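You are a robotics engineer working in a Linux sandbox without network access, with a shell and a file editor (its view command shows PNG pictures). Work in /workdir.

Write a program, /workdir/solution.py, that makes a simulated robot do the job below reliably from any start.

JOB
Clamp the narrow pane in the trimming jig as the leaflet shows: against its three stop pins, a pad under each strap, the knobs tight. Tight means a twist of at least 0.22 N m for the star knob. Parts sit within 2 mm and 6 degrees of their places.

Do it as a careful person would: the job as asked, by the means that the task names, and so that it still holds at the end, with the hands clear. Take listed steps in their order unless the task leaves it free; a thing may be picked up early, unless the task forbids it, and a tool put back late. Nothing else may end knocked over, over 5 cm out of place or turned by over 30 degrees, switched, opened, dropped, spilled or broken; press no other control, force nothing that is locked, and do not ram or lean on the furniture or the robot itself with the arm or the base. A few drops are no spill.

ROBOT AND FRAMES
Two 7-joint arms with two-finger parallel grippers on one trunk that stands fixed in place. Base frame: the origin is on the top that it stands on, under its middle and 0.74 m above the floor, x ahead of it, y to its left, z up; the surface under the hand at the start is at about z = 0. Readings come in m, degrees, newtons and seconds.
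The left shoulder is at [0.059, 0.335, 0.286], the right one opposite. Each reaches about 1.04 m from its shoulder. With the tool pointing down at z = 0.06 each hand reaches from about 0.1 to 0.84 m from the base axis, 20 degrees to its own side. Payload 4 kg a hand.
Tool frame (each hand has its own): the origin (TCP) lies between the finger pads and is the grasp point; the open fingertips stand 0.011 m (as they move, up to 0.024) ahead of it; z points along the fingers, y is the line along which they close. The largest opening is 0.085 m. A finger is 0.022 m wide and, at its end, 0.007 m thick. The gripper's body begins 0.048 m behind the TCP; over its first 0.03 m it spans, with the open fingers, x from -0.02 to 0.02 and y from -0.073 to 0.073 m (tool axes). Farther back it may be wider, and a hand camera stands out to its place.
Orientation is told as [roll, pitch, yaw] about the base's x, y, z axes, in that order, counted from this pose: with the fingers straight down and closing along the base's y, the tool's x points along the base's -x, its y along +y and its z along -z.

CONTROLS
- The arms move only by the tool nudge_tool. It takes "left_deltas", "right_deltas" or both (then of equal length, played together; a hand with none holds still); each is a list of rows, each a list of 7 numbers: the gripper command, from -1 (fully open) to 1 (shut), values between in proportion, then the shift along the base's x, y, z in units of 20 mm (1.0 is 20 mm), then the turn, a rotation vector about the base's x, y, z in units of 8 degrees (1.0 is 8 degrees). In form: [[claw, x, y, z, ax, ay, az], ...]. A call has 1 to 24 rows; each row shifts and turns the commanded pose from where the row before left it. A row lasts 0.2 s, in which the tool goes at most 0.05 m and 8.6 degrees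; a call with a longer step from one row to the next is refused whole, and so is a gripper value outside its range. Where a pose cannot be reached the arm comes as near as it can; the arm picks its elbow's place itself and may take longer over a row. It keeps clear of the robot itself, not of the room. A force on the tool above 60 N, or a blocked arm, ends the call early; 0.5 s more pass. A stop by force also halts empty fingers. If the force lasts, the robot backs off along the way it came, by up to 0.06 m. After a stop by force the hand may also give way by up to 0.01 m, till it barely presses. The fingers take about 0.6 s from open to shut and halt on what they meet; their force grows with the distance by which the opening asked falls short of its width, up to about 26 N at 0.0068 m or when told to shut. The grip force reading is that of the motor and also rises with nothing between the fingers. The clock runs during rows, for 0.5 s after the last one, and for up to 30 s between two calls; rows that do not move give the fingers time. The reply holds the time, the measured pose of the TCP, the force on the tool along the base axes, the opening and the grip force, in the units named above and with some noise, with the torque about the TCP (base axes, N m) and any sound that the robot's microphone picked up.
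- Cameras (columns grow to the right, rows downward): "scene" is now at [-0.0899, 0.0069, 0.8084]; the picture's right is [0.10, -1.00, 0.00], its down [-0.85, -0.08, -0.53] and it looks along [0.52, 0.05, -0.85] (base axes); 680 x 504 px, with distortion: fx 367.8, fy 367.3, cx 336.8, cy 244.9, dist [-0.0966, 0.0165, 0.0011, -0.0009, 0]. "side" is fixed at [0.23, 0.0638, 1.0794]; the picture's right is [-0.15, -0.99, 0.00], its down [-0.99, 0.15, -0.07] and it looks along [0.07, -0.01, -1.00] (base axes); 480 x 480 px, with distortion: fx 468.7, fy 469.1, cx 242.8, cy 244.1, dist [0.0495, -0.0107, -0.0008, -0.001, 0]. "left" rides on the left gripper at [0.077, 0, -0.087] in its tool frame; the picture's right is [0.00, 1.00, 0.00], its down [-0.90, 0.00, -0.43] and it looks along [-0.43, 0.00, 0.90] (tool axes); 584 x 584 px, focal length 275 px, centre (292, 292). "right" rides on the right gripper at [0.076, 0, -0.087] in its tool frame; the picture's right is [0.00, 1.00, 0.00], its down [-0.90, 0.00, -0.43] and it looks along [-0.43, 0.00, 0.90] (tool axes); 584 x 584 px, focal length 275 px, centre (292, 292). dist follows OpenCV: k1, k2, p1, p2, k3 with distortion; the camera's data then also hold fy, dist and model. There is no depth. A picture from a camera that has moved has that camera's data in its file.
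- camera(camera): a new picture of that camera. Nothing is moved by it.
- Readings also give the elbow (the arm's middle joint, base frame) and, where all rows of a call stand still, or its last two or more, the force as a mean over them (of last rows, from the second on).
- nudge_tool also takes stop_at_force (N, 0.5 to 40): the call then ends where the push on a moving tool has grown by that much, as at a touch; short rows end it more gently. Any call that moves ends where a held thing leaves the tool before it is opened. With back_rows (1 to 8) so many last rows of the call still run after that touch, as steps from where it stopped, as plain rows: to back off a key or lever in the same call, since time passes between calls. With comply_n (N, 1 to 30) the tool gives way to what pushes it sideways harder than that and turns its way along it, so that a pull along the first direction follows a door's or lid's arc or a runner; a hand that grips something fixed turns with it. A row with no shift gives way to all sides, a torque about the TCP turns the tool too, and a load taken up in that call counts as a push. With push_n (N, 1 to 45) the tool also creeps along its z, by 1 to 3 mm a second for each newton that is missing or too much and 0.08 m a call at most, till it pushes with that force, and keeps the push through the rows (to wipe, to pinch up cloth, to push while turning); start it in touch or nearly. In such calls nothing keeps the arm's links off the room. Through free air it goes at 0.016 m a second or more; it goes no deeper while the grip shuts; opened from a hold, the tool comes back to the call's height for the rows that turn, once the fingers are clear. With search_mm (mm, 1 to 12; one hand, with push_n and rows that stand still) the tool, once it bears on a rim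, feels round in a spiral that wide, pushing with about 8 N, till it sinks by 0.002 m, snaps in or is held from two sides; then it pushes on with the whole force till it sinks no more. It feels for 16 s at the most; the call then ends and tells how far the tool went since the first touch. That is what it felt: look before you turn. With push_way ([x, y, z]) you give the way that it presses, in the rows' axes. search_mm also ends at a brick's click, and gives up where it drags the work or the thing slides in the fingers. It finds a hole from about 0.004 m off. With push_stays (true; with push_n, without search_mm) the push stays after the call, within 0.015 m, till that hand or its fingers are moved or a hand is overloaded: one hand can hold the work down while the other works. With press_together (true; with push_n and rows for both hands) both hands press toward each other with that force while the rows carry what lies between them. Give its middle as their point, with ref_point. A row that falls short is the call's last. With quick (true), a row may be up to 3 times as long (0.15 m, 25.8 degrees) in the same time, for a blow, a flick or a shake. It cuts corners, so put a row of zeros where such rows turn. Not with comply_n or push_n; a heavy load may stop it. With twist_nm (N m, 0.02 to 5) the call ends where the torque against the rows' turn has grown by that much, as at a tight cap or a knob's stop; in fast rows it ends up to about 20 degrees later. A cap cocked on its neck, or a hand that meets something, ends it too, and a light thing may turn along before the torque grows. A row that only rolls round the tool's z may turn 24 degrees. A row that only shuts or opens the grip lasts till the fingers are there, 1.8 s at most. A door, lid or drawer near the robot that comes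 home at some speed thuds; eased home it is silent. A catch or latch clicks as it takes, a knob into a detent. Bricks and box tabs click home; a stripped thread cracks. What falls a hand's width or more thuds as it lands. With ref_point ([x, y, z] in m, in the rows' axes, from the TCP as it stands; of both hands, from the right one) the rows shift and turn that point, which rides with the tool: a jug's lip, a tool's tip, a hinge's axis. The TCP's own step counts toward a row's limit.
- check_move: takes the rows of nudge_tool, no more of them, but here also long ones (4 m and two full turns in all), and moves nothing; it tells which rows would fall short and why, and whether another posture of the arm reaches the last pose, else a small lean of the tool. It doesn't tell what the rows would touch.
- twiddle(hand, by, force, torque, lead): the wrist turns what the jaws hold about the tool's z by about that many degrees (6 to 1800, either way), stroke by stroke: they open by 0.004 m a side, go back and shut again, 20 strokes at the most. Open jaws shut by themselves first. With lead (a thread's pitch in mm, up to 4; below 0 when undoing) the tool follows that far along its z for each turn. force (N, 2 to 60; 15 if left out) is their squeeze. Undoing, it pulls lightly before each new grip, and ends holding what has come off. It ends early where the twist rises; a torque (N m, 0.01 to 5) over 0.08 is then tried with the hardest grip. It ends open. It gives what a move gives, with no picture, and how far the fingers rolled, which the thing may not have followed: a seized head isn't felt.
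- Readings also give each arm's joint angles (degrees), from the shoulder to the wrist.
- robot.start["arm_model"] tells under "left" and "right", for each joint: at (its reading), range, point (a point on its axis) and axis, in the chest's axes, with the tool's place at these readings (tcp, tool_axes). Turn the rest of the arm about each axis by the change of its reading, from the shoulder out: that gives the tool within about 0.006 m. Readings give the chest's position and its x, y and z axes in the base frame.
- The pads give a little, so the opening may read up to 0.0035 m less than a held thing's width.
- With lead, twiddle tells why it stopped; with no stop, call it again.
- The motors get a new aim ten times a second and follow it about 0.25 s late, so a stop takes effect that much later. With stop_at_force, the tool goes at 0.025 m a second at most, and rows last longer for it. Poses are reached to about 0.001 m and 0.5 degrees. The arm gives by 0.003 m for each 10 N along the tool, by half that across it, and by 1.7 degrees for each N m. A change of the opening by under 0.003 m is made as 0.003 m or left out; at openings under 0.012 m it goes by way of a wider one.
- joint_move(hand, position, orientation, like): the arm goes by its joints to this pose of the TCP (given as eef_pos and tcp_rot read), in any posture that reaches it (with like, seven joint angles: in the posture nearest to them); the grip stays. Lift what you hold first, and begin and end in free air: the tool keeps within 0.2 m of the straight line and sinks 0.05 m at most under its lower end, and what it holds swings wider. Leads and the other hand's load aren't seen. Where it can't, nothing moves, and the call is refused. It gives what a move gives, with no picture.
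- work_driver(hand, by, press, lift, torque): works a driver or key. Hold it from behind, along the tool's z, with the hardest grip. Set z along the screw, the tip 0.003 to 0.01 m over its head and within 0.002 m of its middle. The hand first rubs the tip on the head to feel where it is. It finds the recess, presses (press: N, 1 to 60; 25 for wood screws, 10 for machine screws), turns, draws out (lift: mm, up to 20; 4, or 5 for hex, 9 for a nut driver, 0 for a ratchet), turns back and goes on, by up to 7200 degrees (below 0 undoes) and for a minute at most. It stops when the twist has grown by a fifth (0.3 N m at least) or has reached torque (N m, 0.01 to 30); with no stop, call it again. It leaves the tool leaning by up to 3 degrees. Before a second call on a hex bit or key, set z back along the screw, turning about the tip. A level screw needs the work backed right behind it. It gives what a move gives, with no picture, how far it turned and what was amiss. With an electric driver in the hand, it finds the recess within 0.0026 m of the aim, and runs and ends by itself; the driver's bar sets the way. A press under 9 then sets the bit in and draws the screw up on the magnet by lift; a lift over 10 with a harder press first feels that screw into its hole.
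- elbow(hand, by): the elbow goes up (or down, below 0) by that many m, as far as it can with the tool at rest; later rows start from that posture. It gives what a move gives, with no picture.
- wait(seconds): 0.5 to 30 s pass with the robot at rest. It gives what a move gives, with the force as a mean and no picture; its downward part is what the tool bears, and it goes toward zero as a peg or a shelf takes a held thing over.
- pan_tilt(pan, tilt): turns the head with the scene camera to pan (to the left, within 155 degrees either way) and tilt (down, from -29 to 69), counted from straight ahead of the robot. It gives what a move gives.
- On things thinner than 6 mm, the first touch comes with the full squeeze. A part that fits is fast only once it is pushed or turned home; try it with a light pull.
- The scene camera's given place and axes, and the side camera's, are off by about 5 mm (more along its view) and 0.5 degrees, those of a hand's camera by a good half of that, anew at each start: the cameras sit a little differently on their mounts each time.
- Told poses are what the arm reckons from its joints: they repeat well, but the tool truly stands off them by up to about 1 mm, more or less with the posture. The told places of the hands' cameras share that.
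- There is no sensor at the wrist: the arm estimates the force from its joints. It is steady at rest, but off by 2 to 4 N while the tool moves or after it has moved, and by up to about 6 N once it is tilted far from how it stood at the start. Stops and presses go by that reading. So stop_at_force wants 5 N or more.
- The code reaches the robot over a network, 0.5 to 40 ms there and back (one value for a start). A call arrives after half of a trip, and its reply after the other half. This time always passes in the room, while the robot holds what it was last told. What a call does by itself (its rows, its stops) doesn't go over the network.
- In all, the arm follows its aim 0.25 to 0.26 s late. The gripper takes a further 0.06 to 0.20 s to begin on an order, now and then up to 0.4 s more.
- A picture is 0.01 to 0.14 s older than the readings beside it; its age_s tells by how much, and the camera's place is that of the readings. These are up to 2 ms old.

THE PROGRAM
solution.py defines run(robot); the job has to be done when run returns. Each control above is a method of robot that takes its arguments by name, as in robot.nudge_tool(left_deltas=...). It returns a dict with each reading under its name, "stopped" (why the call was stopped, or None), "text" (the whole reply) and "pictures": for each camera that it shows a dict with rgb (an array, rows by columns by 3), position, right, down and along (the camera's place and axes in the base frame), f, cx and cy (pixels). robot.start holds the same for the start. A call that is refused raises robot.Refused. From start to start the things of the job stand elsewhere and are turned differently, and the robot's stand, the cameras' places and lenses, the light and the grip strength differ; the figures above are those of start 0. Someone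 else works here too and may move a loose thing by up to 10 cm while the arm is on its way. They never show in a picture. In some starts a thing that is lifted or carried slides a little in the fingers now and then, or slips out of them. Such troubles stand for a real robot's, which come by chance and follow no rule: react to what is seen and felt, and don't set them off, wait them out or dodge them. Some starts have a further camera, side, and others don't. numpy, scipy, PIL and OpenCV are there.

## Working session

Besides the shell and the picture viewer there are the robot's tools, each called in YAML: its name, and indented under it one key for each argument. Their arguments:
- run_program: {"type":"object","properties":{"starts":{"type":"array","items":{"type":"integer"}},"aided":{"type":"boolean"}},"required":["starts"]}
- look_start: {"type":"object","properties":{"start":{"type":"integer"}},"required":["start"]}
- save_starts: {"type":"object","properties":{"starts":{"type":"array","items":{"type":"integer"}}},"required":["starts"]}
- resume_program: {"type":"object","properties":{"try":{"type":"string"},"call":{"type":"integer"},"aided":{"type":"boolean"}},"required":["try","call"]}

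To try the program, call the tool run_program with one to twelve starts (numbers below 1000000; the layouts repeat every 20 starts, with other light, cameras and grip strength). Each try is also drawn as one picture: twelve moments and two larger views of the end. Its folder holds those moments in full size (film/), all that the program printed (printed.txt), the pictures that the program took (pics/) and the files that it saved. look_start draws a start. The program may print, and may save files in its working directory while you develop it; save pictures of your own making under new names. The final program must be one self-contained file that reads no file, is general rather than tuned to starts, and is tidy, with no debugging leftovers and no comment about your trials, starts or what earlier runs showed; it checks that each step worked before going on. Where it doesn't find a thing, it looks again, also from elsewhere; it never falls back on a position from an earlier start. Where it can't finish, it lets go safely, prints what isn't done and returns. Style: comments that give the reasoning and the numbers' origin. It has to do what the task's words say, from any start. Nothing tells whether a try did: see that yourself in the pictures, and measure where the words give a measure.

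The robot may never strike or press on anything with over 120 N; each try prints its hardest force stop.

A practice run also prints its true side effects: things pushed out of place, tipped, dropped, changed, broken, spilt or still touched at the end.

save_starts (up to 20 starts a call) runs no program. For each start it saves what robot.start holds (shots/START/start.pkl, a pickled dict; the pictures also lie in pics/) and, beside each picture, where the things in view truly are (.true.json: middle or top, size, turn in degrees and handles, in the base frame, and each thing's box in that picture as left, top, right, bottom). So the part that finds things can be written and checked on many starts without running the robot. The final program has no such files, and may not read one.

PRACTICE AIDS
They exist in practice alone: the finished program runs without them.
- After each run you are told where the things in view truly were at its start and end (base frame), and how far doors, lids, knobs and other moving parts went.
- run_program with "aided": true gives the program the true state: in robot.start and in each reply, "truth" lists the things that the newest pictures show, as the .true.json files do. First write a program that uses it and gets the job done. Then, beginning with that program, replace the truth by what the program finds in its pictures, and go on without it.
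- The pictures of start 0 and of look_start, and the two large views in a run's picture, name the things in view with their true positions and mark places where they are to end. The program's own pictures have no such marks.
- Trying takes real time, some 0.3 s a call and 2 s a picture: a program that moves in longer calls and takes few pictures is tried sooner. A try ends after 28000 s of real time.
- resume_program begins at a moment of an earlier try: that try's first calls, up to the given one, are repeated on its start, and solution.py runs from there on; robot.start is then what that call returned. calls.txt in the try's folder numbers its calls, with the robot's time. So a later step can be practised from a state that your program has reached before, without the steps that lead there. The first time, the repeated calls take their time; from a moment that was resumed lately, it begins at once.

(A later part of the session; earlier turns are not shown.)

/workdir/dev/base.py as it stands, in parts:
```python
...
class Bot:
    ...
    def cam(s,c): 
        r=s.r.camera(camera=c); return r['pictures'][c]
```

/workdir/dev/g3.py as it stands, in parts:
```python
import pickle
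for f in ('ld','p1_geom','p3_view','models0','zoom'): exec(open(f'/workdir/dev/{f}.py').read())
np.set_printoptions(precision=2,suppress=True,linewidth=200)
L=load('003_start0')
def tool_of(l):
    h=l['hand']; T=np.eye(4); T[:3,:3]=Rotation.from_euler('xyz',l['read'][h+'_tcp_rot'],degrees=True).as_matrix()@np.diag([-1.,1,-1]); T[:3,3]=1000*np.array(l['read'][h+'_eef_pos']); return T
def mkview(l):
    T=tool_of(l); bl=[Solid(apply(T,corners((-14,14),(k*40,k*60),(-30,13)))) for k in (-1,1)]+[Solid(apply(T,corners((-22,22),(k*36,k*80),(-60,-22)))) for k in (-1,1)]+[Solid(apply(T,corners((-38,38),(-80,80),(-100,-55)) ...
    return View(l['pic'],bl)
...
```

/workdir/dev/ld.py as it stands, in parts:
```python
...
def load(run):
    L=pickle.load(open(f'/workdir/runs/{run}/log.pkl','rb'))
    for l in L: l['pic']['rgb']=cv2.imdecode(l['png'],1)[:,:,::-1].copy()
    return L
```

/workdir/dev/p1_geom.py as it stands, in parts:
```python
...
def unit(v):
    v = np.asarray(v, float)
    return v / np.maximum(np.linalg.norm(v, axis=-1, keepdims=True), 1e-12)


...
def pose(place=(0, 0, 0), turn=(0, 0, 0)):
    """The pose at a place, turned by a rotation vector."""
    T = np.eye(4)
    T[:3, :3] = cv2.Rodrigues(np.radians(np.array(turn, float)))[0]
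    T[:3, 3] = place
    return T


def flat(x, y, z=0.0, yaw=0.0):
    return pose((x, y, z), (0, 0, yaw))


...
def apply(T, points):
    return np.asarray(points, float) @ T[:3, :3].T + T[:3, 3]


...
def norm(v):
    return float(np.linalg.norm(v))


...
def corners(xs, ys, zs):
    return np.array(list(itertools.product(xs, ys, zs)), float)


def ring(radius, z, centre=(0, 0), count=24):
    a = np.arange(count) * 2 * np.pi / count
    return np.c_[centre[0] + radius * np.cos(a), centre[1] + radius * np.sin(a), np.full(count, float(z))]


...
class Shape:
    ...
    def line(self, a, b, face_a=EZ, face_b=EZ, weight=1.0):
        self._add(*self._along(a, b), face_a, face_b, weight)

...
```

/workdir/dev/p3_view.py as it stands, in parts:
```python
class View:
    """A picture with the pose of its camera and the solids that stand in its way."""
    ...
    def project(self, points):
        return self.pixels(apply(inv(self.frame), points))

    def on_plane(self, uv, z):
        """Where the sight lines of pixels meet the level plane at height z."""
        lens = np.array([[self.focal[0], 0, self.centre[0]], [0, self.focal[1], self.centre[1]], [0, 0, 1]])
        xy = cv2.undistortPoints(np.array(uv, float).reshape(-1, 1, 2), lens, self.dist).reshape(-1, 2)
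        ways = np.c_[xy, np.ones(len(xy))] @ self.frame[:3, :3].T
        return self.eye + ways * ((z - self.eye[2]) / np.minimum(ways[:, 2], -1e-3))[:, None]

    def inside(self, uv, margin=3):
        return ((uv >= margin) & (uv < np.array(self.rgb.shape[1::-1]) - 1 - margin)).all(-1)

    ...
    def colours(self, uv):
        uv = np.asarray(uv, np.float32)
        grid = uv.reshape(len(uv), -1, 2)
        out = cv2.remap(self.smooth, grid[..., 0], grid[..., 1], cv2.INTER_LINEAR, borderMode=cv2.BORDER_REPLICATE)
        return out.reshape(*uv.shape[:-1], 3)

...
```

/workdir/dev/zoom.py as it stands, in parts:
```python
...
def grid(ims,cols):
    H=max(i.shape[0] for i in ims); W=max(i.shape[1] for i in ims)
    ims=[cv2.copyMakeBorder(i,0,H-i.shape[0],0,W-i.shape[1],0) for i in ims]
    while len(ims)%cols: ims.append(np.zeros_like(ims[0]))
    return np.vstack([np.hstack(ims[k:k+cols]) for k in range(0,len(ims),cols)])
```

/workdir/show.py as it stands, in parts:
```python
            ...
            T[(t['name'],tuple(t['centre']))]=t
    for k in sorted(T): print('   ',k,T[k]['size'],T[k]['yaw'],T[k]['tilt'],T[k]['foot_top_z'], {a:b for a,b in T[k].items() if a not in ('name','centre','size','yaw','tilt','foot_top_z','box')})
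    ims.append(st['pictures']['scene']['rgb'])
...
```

View /workdir/pics/m1.png

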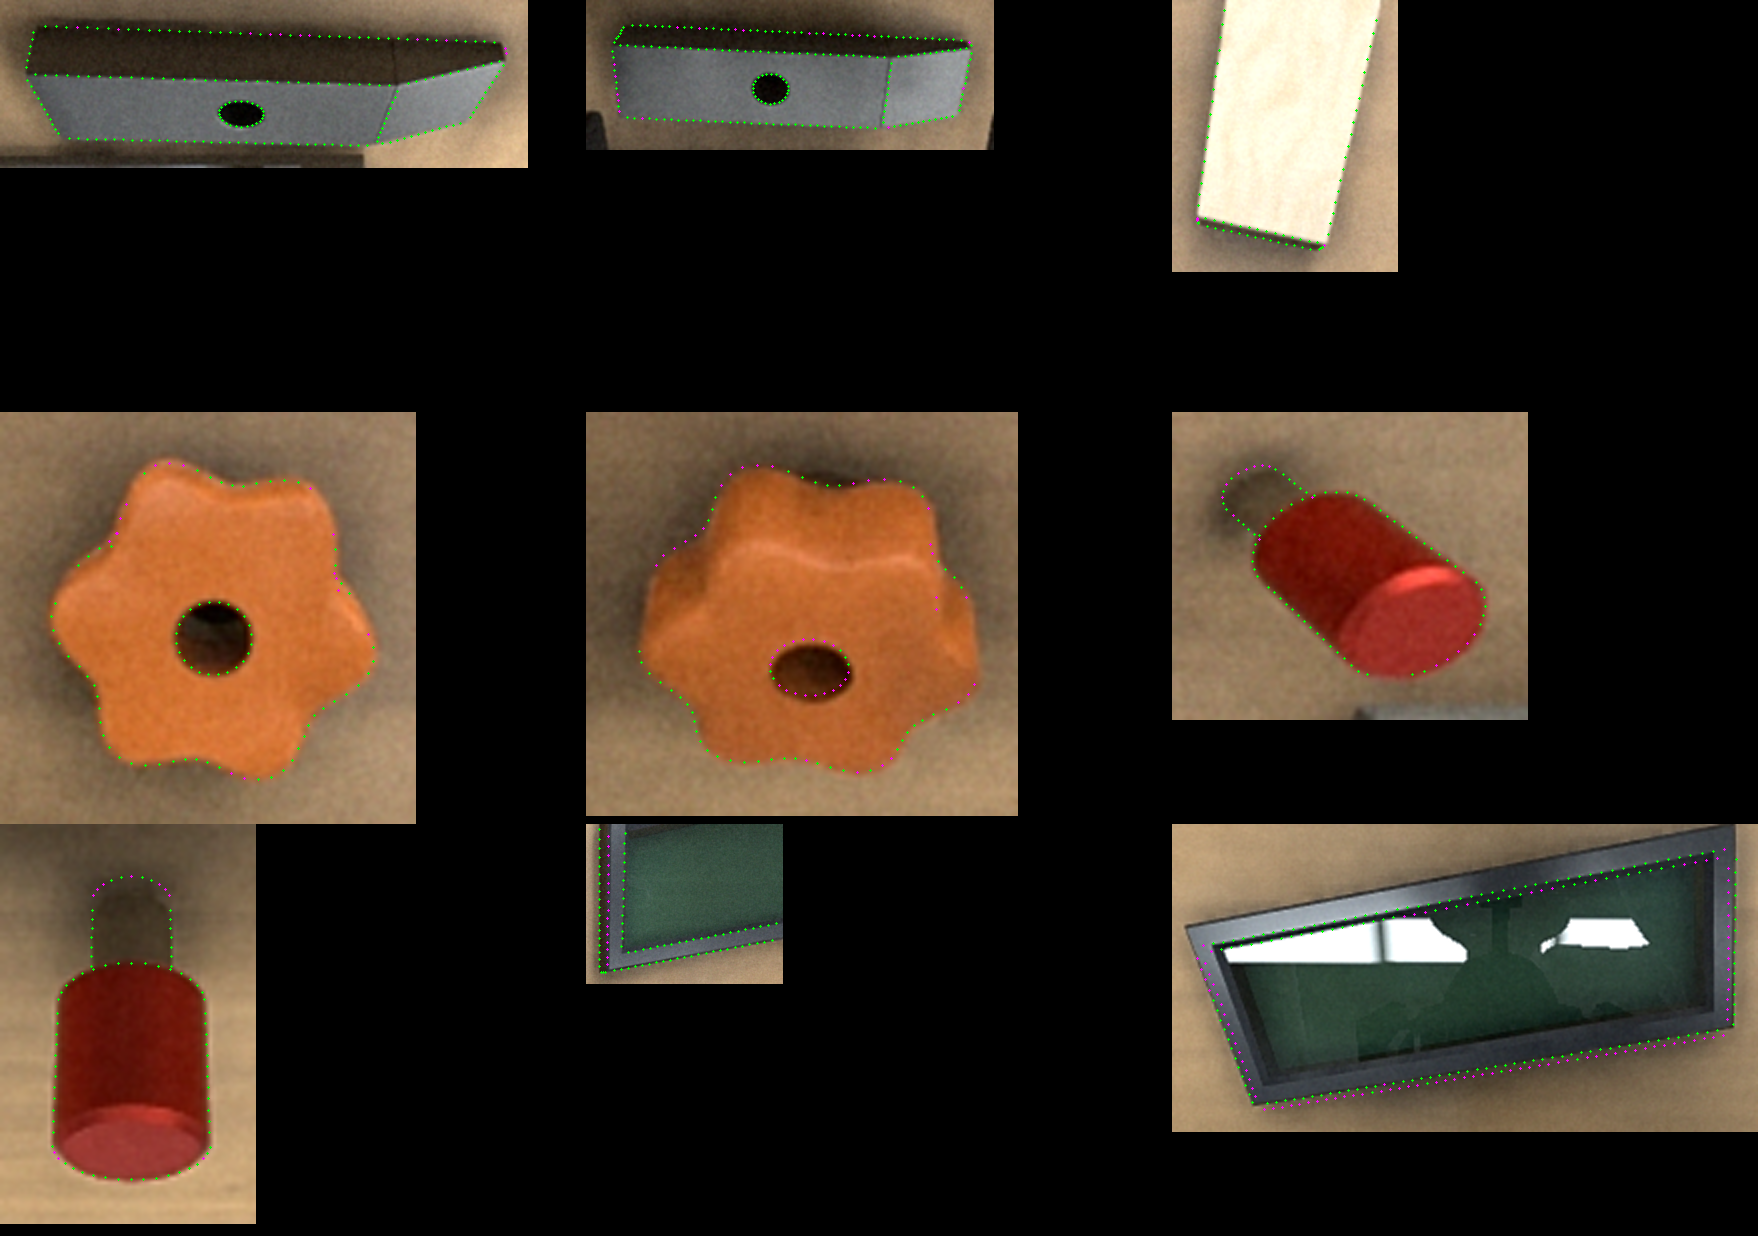

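```bash
cd /workdir; cat > dev/g5.py <<'E'
__name__='x'
exec(open('/workdir/dev/g3.py').read())
import json
C,g,Ts=pickle.load(open('/workdir/dev/g3.pkl','rb'))
def pv(path,cal=None):
    P=json.load(open(path+'.json')); P['rgb']=cv2.imread(path+'.png')[:,:,::-1]; v=View(P)
    if cal is not None: v.frame=v.told@cal
    return v
def tri(obs):
    A=0;b=0
    for v,u,w in obs:
        lens=np.array([[v.focal[0],0,v.centre[0]],[0,v.focal[1],v.centre[1]],[0,0,1]])
        xy=cv2.undistortPoints(np.array([[[u,w]]],float),lens,v.dist).ravel(); d=unit(v.frame[:3,:3]@np.r_[xy,1]); M=np.eye(3)-np.outer(d,d); A=A+M; b=b+M@v.eye
    X=np.linalg.solve(A,b); return X,[round(norm(v.project(X)-(u,w)),1) for v,u,w in obs]
sc=pv('/workdir/shots/0/pics/000_scene'); sd=pv('/workdir/shots/0/pics/000_side'); h=pv('/workdir/runs/003_start0/pics/112_right',C)
print('plate corner R',tri([(sc,365,370),(sd,292,348),(h,583-79,583-358)]))
print('plate corner L',tri([(sc,337,368),(sd,271,350)]))
print('leaflet TL',tri([(sc,295,92),(sd,138,39),(h,583-516,583-229)]))
print('leaflet BL',tri([(sc,294,213),(sd,165,165),(h,583-418,583-385)]))
print('BR',sc.on_plane([(450,222)],0),'TR',sc.on_plane([(472,107)],265))
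print('base ring',sc.on_plane([(321,412),(374,415),(326,470)],40),h.on_plane([(583-60,583-450),(583-20,583-487)],0))
def at_x(v,u,w,ax,val):
    d=v.frame[:3,:3]@np.r_[(np.array([u,w])-v.centre)/v.focal,1]; return v.eye+d*(val-v.eye[ax])/d[ax]
print('pole', [at_x(sc,u,w,1,0) for u,w in ((348,403),)], at_x(h,583-79,583-375,1,-20), at_x(h,583-52,583-400,1,-20), at_x(h,583-60,583-415,1,-20))
TL=tool_of(dict(hand='left',read=L[35]['read'])); h2=pv('/workdir/runs/003_start0/pics/114_right',C)
for n,(u,w,y) in dict(cam_far=(800,187,80),cam_low=(810,200,80),cam_top=(819,178,80),vis=(813,140,60),vis_low=(825,158,60),box=(919,175,80),box2=(919,205,80),body=(850,170,100),bodyR=(903,170,100),wristL=(848,115,100)).items(): print(n,apply(inv(TL),at_x(h2,583-(u-584),583-w,1,y)))
TL=tool_of(dict(hand='left',read=L[34]['read']))
for n,(u,w,y) in dict(tip=(253,276,90),pad_top=(253,256,90),k1=(237,241,90),k2=(240,200,90),k3=(262,195,90),vis=(249,130,50),vis2=(334,130,50)).items(): print(n,apply(inv(TL),at_x(h,583-u,583-w,1,y)))
ims=[]
for i in (21,23,26):
    v=mkview(L[i]); v.frame=v.told@C; T=tool_of(L[i]); w=1000*L[i]['read']['right_opening']; tip=np.sqrt(57.15**2-(w/2-5.1)**2)-32.2
    im=np.clip(255*(v.rgb/255*2)**0.7,0,255).astype('u1'); im=cv2.resize(im[300:,:330],None,fx=2,fy=2)
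    for P in (corners((-11,11),(-w/2,-w/2-7),(tip,tip-37.5)),):
        uv=(v.project(apply(T,P))-(0,300)+.5)*2
        for a,b in itertools.combinations(range(8),2):
            if (P[a]!=P[b]).sum()==1: cv2.line(im,tuple(uv[a].astype(int).tolist()),tuple(uv[b].astype(int).tolist()),(0,255,0))
    ims.append(im)
cv2.imwrite('/workdir/pics/m1.png',grid(ims,3)[:,:,::-1])
st=pickle.load(open('/workdir/shots/0/start.pkl','rb'))
for side in ('left','right'):
    m=st['arm_model'][side]; M=np.eye(4); 
    for p,a,q in zip(m['point'],m['axis'],m['at']):
        p=1000*np.array(p); print(apply(M,p),M[:3,:3]@a,end=' | '); M=M@pose(p)@pose(turn=-q*unit(a))@pose(-p)
    print(apply(M,1000*np.array(m['tcp'])),(M[:3,:3]@np.array(m['tool_axes']).T).ravel(),m['tool_axes'])
E
python3 dev/g5.py
```

```text
plate corner R (array([ 77.68, -15.84, 113.52]), [9.1, 4.8, 28.0])
plate corner L (array([ 70.31,  25.19, 106.95]), [2.1, 2.0])
leaflet TL (array([665.62, 182.52, 264.88]), [1.2, 2.7, 3.5])
leaflet BL (array([509.28, 192.05,  -1.94]), [4.9, 4.6, 4.6])
BR [[ 508.96 -244.88    0.  ]] TR [[ 653.67 -240.78  265.  ]]
base ring [[  -1.69   45.28   40.  ]
 [   2.47  -57.72   40.  ]
 [-101.42   24.45   40.  ]] [[ 43.73  25.89   0.  ]
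 [ 51.17 -26.53   0.  ]]
pole [array([-21.5 ,   0.  , 350.56])] [105.97 -20.   102.43] [ 79.83 -20.    78.95] [ 86.3  -20.    64.68]
cam_far [ 93.37 -19.72 -99.32]
cam_low [ 81.37 -19.71 -83.76]
cam_top [  69.98  -19.84 -110.09]
vis [  72.33  -39.96 -145.55]
vis_low [  58.88  -39.94 -125.7 ]
box [ -52.08  -20.28 -113.86]
box2 [-52.55 -20.16 -77.97]
body [  33.83   -0.03 -126.9 ]
bodyR [ -34.51   -0.27 -127.01]
wristL [  36.04   -0.26 -194.88]
tip [10.26 49.83 10.12]
pad_top [ 10.3   49.53 -15.47]
k1 [ 10.4   69.73 -34.52]
k2 [ 10.48  65.12 -85.77]
k3 [ 10.39  37.27 -91.89]
vis [  50.53   46.59 -150.94]
vis2 [  50.2   -47.   -150.75]
[  60.   330.  -128.3] [ 0.  0. -1.] | [ 59.97 335.39   0.  ] [0. 1. 0.] | [ 59.96 341.72 210.46] [0. 0. 1.] | [ 59.94 335.36 420.81] [0. 1. 0.] | [ 59.99 329.02 629.28] [-0. -0.  1.] | [ 59.89 328.84 735.24] [0. 1. 0.] | [ 59.93 328.71 902.74] [ 0. -0.  1.] | [  59.9   328.79 1044.74] [-1. -0.  0.  0. -1. -0.  0. -0.  1.] [[-1.0, 0.0016, -0.0017], [0.0016, 1.0, 0.0006], [0.0017, 0.0006, -1.0]]
[  60.  -330.  -128.3] [0. 0. 1.] | [  60.02 -335.39    0.  ] [-0.  1.  0.] | [  60.03 -341.74  210.38] [ 0.  0. -1.] | [  59.94 -335.34  420.82] [0. 1. 0.] | [  59.98 -328.96  629.25] [-0.  0. -1.] | [  60.03 -328.84  735.19] [0. 1. 0.] | [  60.01 -328.63  902.59] [ 0.  0. -1.] | [  59.99 -328.68 1044.69] [-1. -0. -0.  0. -1. -0. -0. -0.  1.] [[-1.0, 0.0, -0.0008], [0.0, 1.0, -0.001], [0.0008, -0.001, -1.0]]
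```

View /workdir/pics/m1.png

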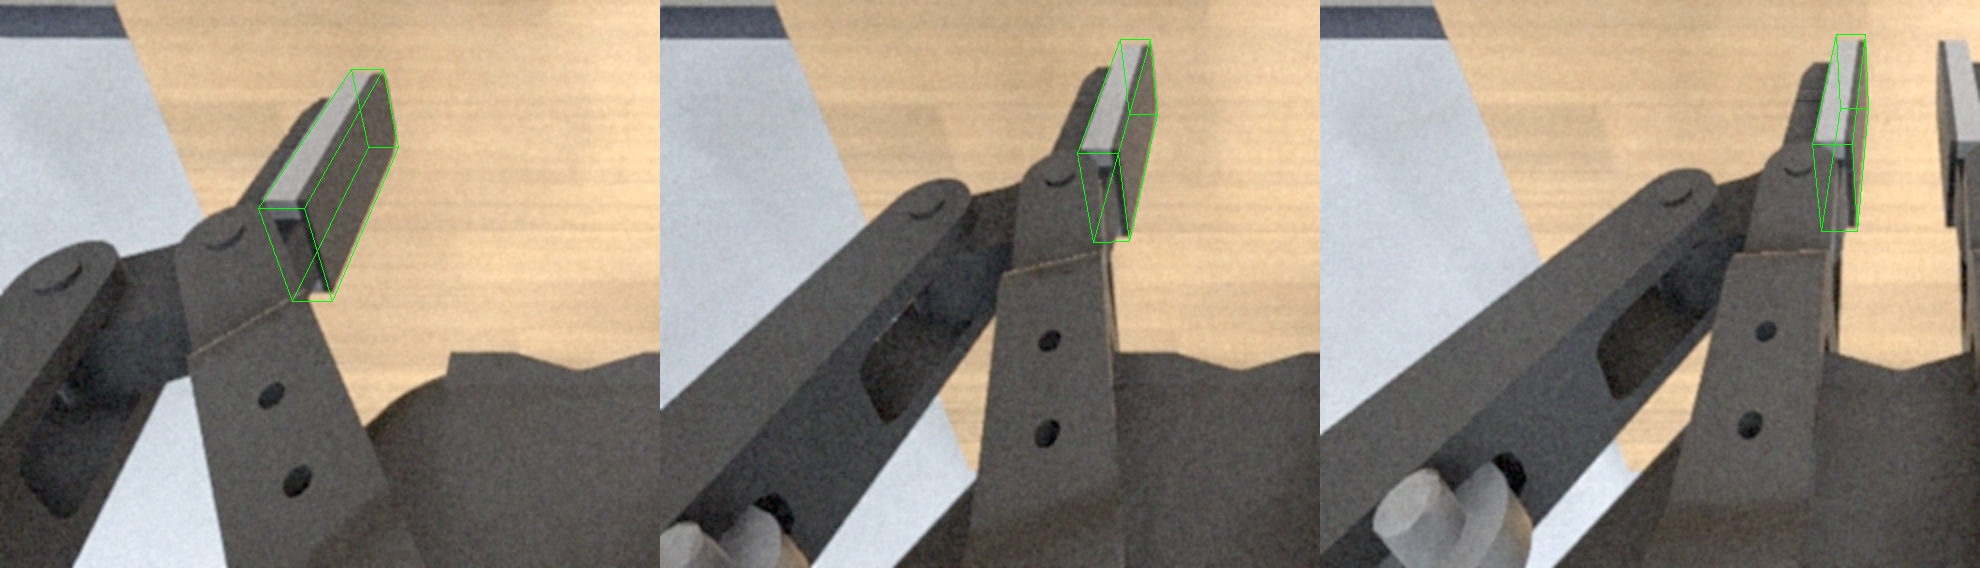

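```bash
cd /workdir; cat > dev/g6.py <<'E'
import pickle, json, glob
for f in ('p1_geom','p3_view','zoom'): exec(open(f'/workdir/dev/{f}.py').read())
np.set_printoptions(precision=2,suppress=True,linewidth=200)
import matplotlib; matplotlib.use('Agg'); import matplotlib.pyplot as plt
D={}
for s in range(20):
    st=pickle.load(open(f'/workdir/shots/{s}/start.pkl','rb'))
    for cam in ('scene','left','right'):
        v=View(st['pictures'][cam]); Th=json.load(open(f'/workdir/shots/{s}/pics/000_{cam}.true.json'))['things']
        for t in Th:
            T=flat(1000*t['centre'][0],1000*t['centre'][1],1000*t['foot_top_z'][1],t['yaw']); n=t['name']
            if n in('leaflet','masking tape','tape measure') or t['tilt']>5: continue
            off={'stop pin':[(0,0,-8)],'star knob':[(9,0,0),(-9,0,0),(0,9,0),(0,-9,0)],'plywood pad':[(0,0,0)],'short clamp strap':[(0,-15,0),(0,25,0)],'pin block':[(25,0,0),(-25,0,0)],'narrow framed pane':[(0,0,0),(30,0,0),(-30,0,0)]}[n]
            uv=v.project(apply(T,off)); b=t['box']; uv+=np.array([b[0]+b[2]-1,b[1]+b[3]-1])/2-v.project(1000*np.array(t['centre']))
            if not v.inside(uv,25).all(): continue
            ringp=v.project(ring(max(t['size'])*500+25,0,T[:2,3],40)); c=v.colours(ringp); ok=(c[:,0]>1.25*c[:,2])&(c[:,1]>1.1*c[:,2])
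            if ok.sum()<10: continue
            wood=np.median(c[ok],0); col=np.median(v.colours(uv),0)
            D.setdefault(n,[]).append(np.r_[np.log((col+8)/(wood+8)),cam=='scene']); D.setdefault('wood',[]).extend([np.r_[np.log((k+8)/(wood+8)),cam=='scene'] for k in c[ok][::5]]); D.setdefault('abs',[]).append(np.r_[wood,0])
fig,ax=plt.subplots(1,2,figsize=(13,6))
for n,d in D.items():
    d=np.array(d)
    if n=='abs': print(d.min(0),d.max(0),np.percentile(np.log(d[:,0]/d[:,1]),[0,50,100]),np.percentile(np.log(d[:,1]/d[:,2]),[0,50,100])); continue
    ax[0].plot(d[:,0]-d[:,1],d[:,1]-d[:,2],'.',label=n,ms=3); ax[1].plot(d[:,0]-d[:,2],d[:,1],'.',ms=3)
ax[0].legend(); ax[0].set_xlabel('r-g'); ax[0].set_ylabel('g-b'); ax[1].set_xlabel('r-b'); ax[1].set_ylabel('g'); ax[0].grid(); ax[1].grid(); plt.tight_layout(); plt.savefig('/workdir/pics/m1.png',dpi=90)
E
python3 dev/g6.py
```

```text
Traceback (most recent call last):
  File "/workdir/dev/g6.py", line 4, in <module>
    import matplotlib; matplotlib.use('Agg'); import matplotlib.pyplot as plt
    ^^^^^^^^^^^^^^^^^
ModuleNotFoundError: No module named 'matplotlib'
```

```bash
cd /workdir; python3 - <<'E'
s=open('dev/g6.py').read()
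s=s.replace("import matplotlib; matplotlib.use('Agg'); import matplotlib.pyplot as plt\n","")
s=s[:s.index('fig,ax')]+'''
for n,d in D.items():
    d=np.array(d)
    if n=='abs': print(d.min(0),d.max(0),np.percentile(np.log(d[:,0]/d[:,1]),[0,50,100]),np.percentile(np.log(d[:,1]/d[:,2]),[0,50,100])); continue
    pc=[1,10,50,90,99]
    print('%-19s'%n,len(d),'r-g',np.percentile(d[:,0]-d[:,1],pc),'g-b',np.percentile(d[:,1]-d[:,2],pc),'g',np.percentile(d[:,1],pc))
'''
open('dev/g6.py','w').write(s)
E
python3 dev/g6.py
```

```text
Traceback (most recent call last):
  File "/workdir/dev/g6.py", line 13, in <module>
    uv=v.project(apply(T,off)); b=t['box']; uv+=np.array([b[0]+b[2]-1,b[1]+b[3]-1])/2-v.project(1000*np.array(t['centre']))
                                  ~^^^^^^^
KeyError: 'box'
```

```bash
cd /workdir; sed -i "s/or t\['tilt'\]>5: continue/or t['tilt']>5 or 'box' not in t: continue/" dev/g6.py; python3 dev/g6.py
```

```text
stop pin            127 r-g [0.77 0.81 0.91 0.94 0.96] g-b [-0.06 -0.05 -0.01  0.02  0.06] g [-1.07 -1.02 -0.89 -0.54 -0.4 ]
wood                3281 r-g [-0.09 -0.02 -0.    0.01  0.09] g-b [-0.12 -0.03 -0.    0.02  0.05] g [-0.42 -0.11 -0.    0.07  0.14]
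[91.8  76.21 54.4   0.  ] [190.25 156.08 119.87   0.  ] [0.14 0.23 0.38] [0.2  0.32 0.46]
narrow framed pane  29 r-g [-0.5  -0.48 -0.44 -0.41 -0.4 ] g-b [-0.16 -0.14 -0.11 -0.06 -0.04] g [-0.72 -0.69 -0.61 -0.55 -0.51]
plywood pad         65 r-g [-0.13 -0.13 -0.11 -0.09 -0.08] g-b [-0.16 -0.15 -0.13 -0.11 -0.09] g [0.27 0.29 0.32 0.37 0.38]
short clamp strap   102 r-g [-0.22 -0.21 -0.2  -0.19 -0.17] g-b [-0.31 -0.29 -0.27 -0.25 -0.21] g [-0.49 -0.44 -0.36  0.    0.15]
star knob           65 r-g [0.12 0.28 0.32 0.35 0.36] g-b [0.08 0.24 0.3  0.35 0.38] g [-0.19 -0.15 -0.1  -0.04 -0.02]
pin block           40 r-g [-0.21 -0.2  -0.19 -0.18 -0.17] g-b [-0.24 -0.23 -0.21 -0.18 -0.18] g [0.31 0.34 0.39 0.45 0.47]
```

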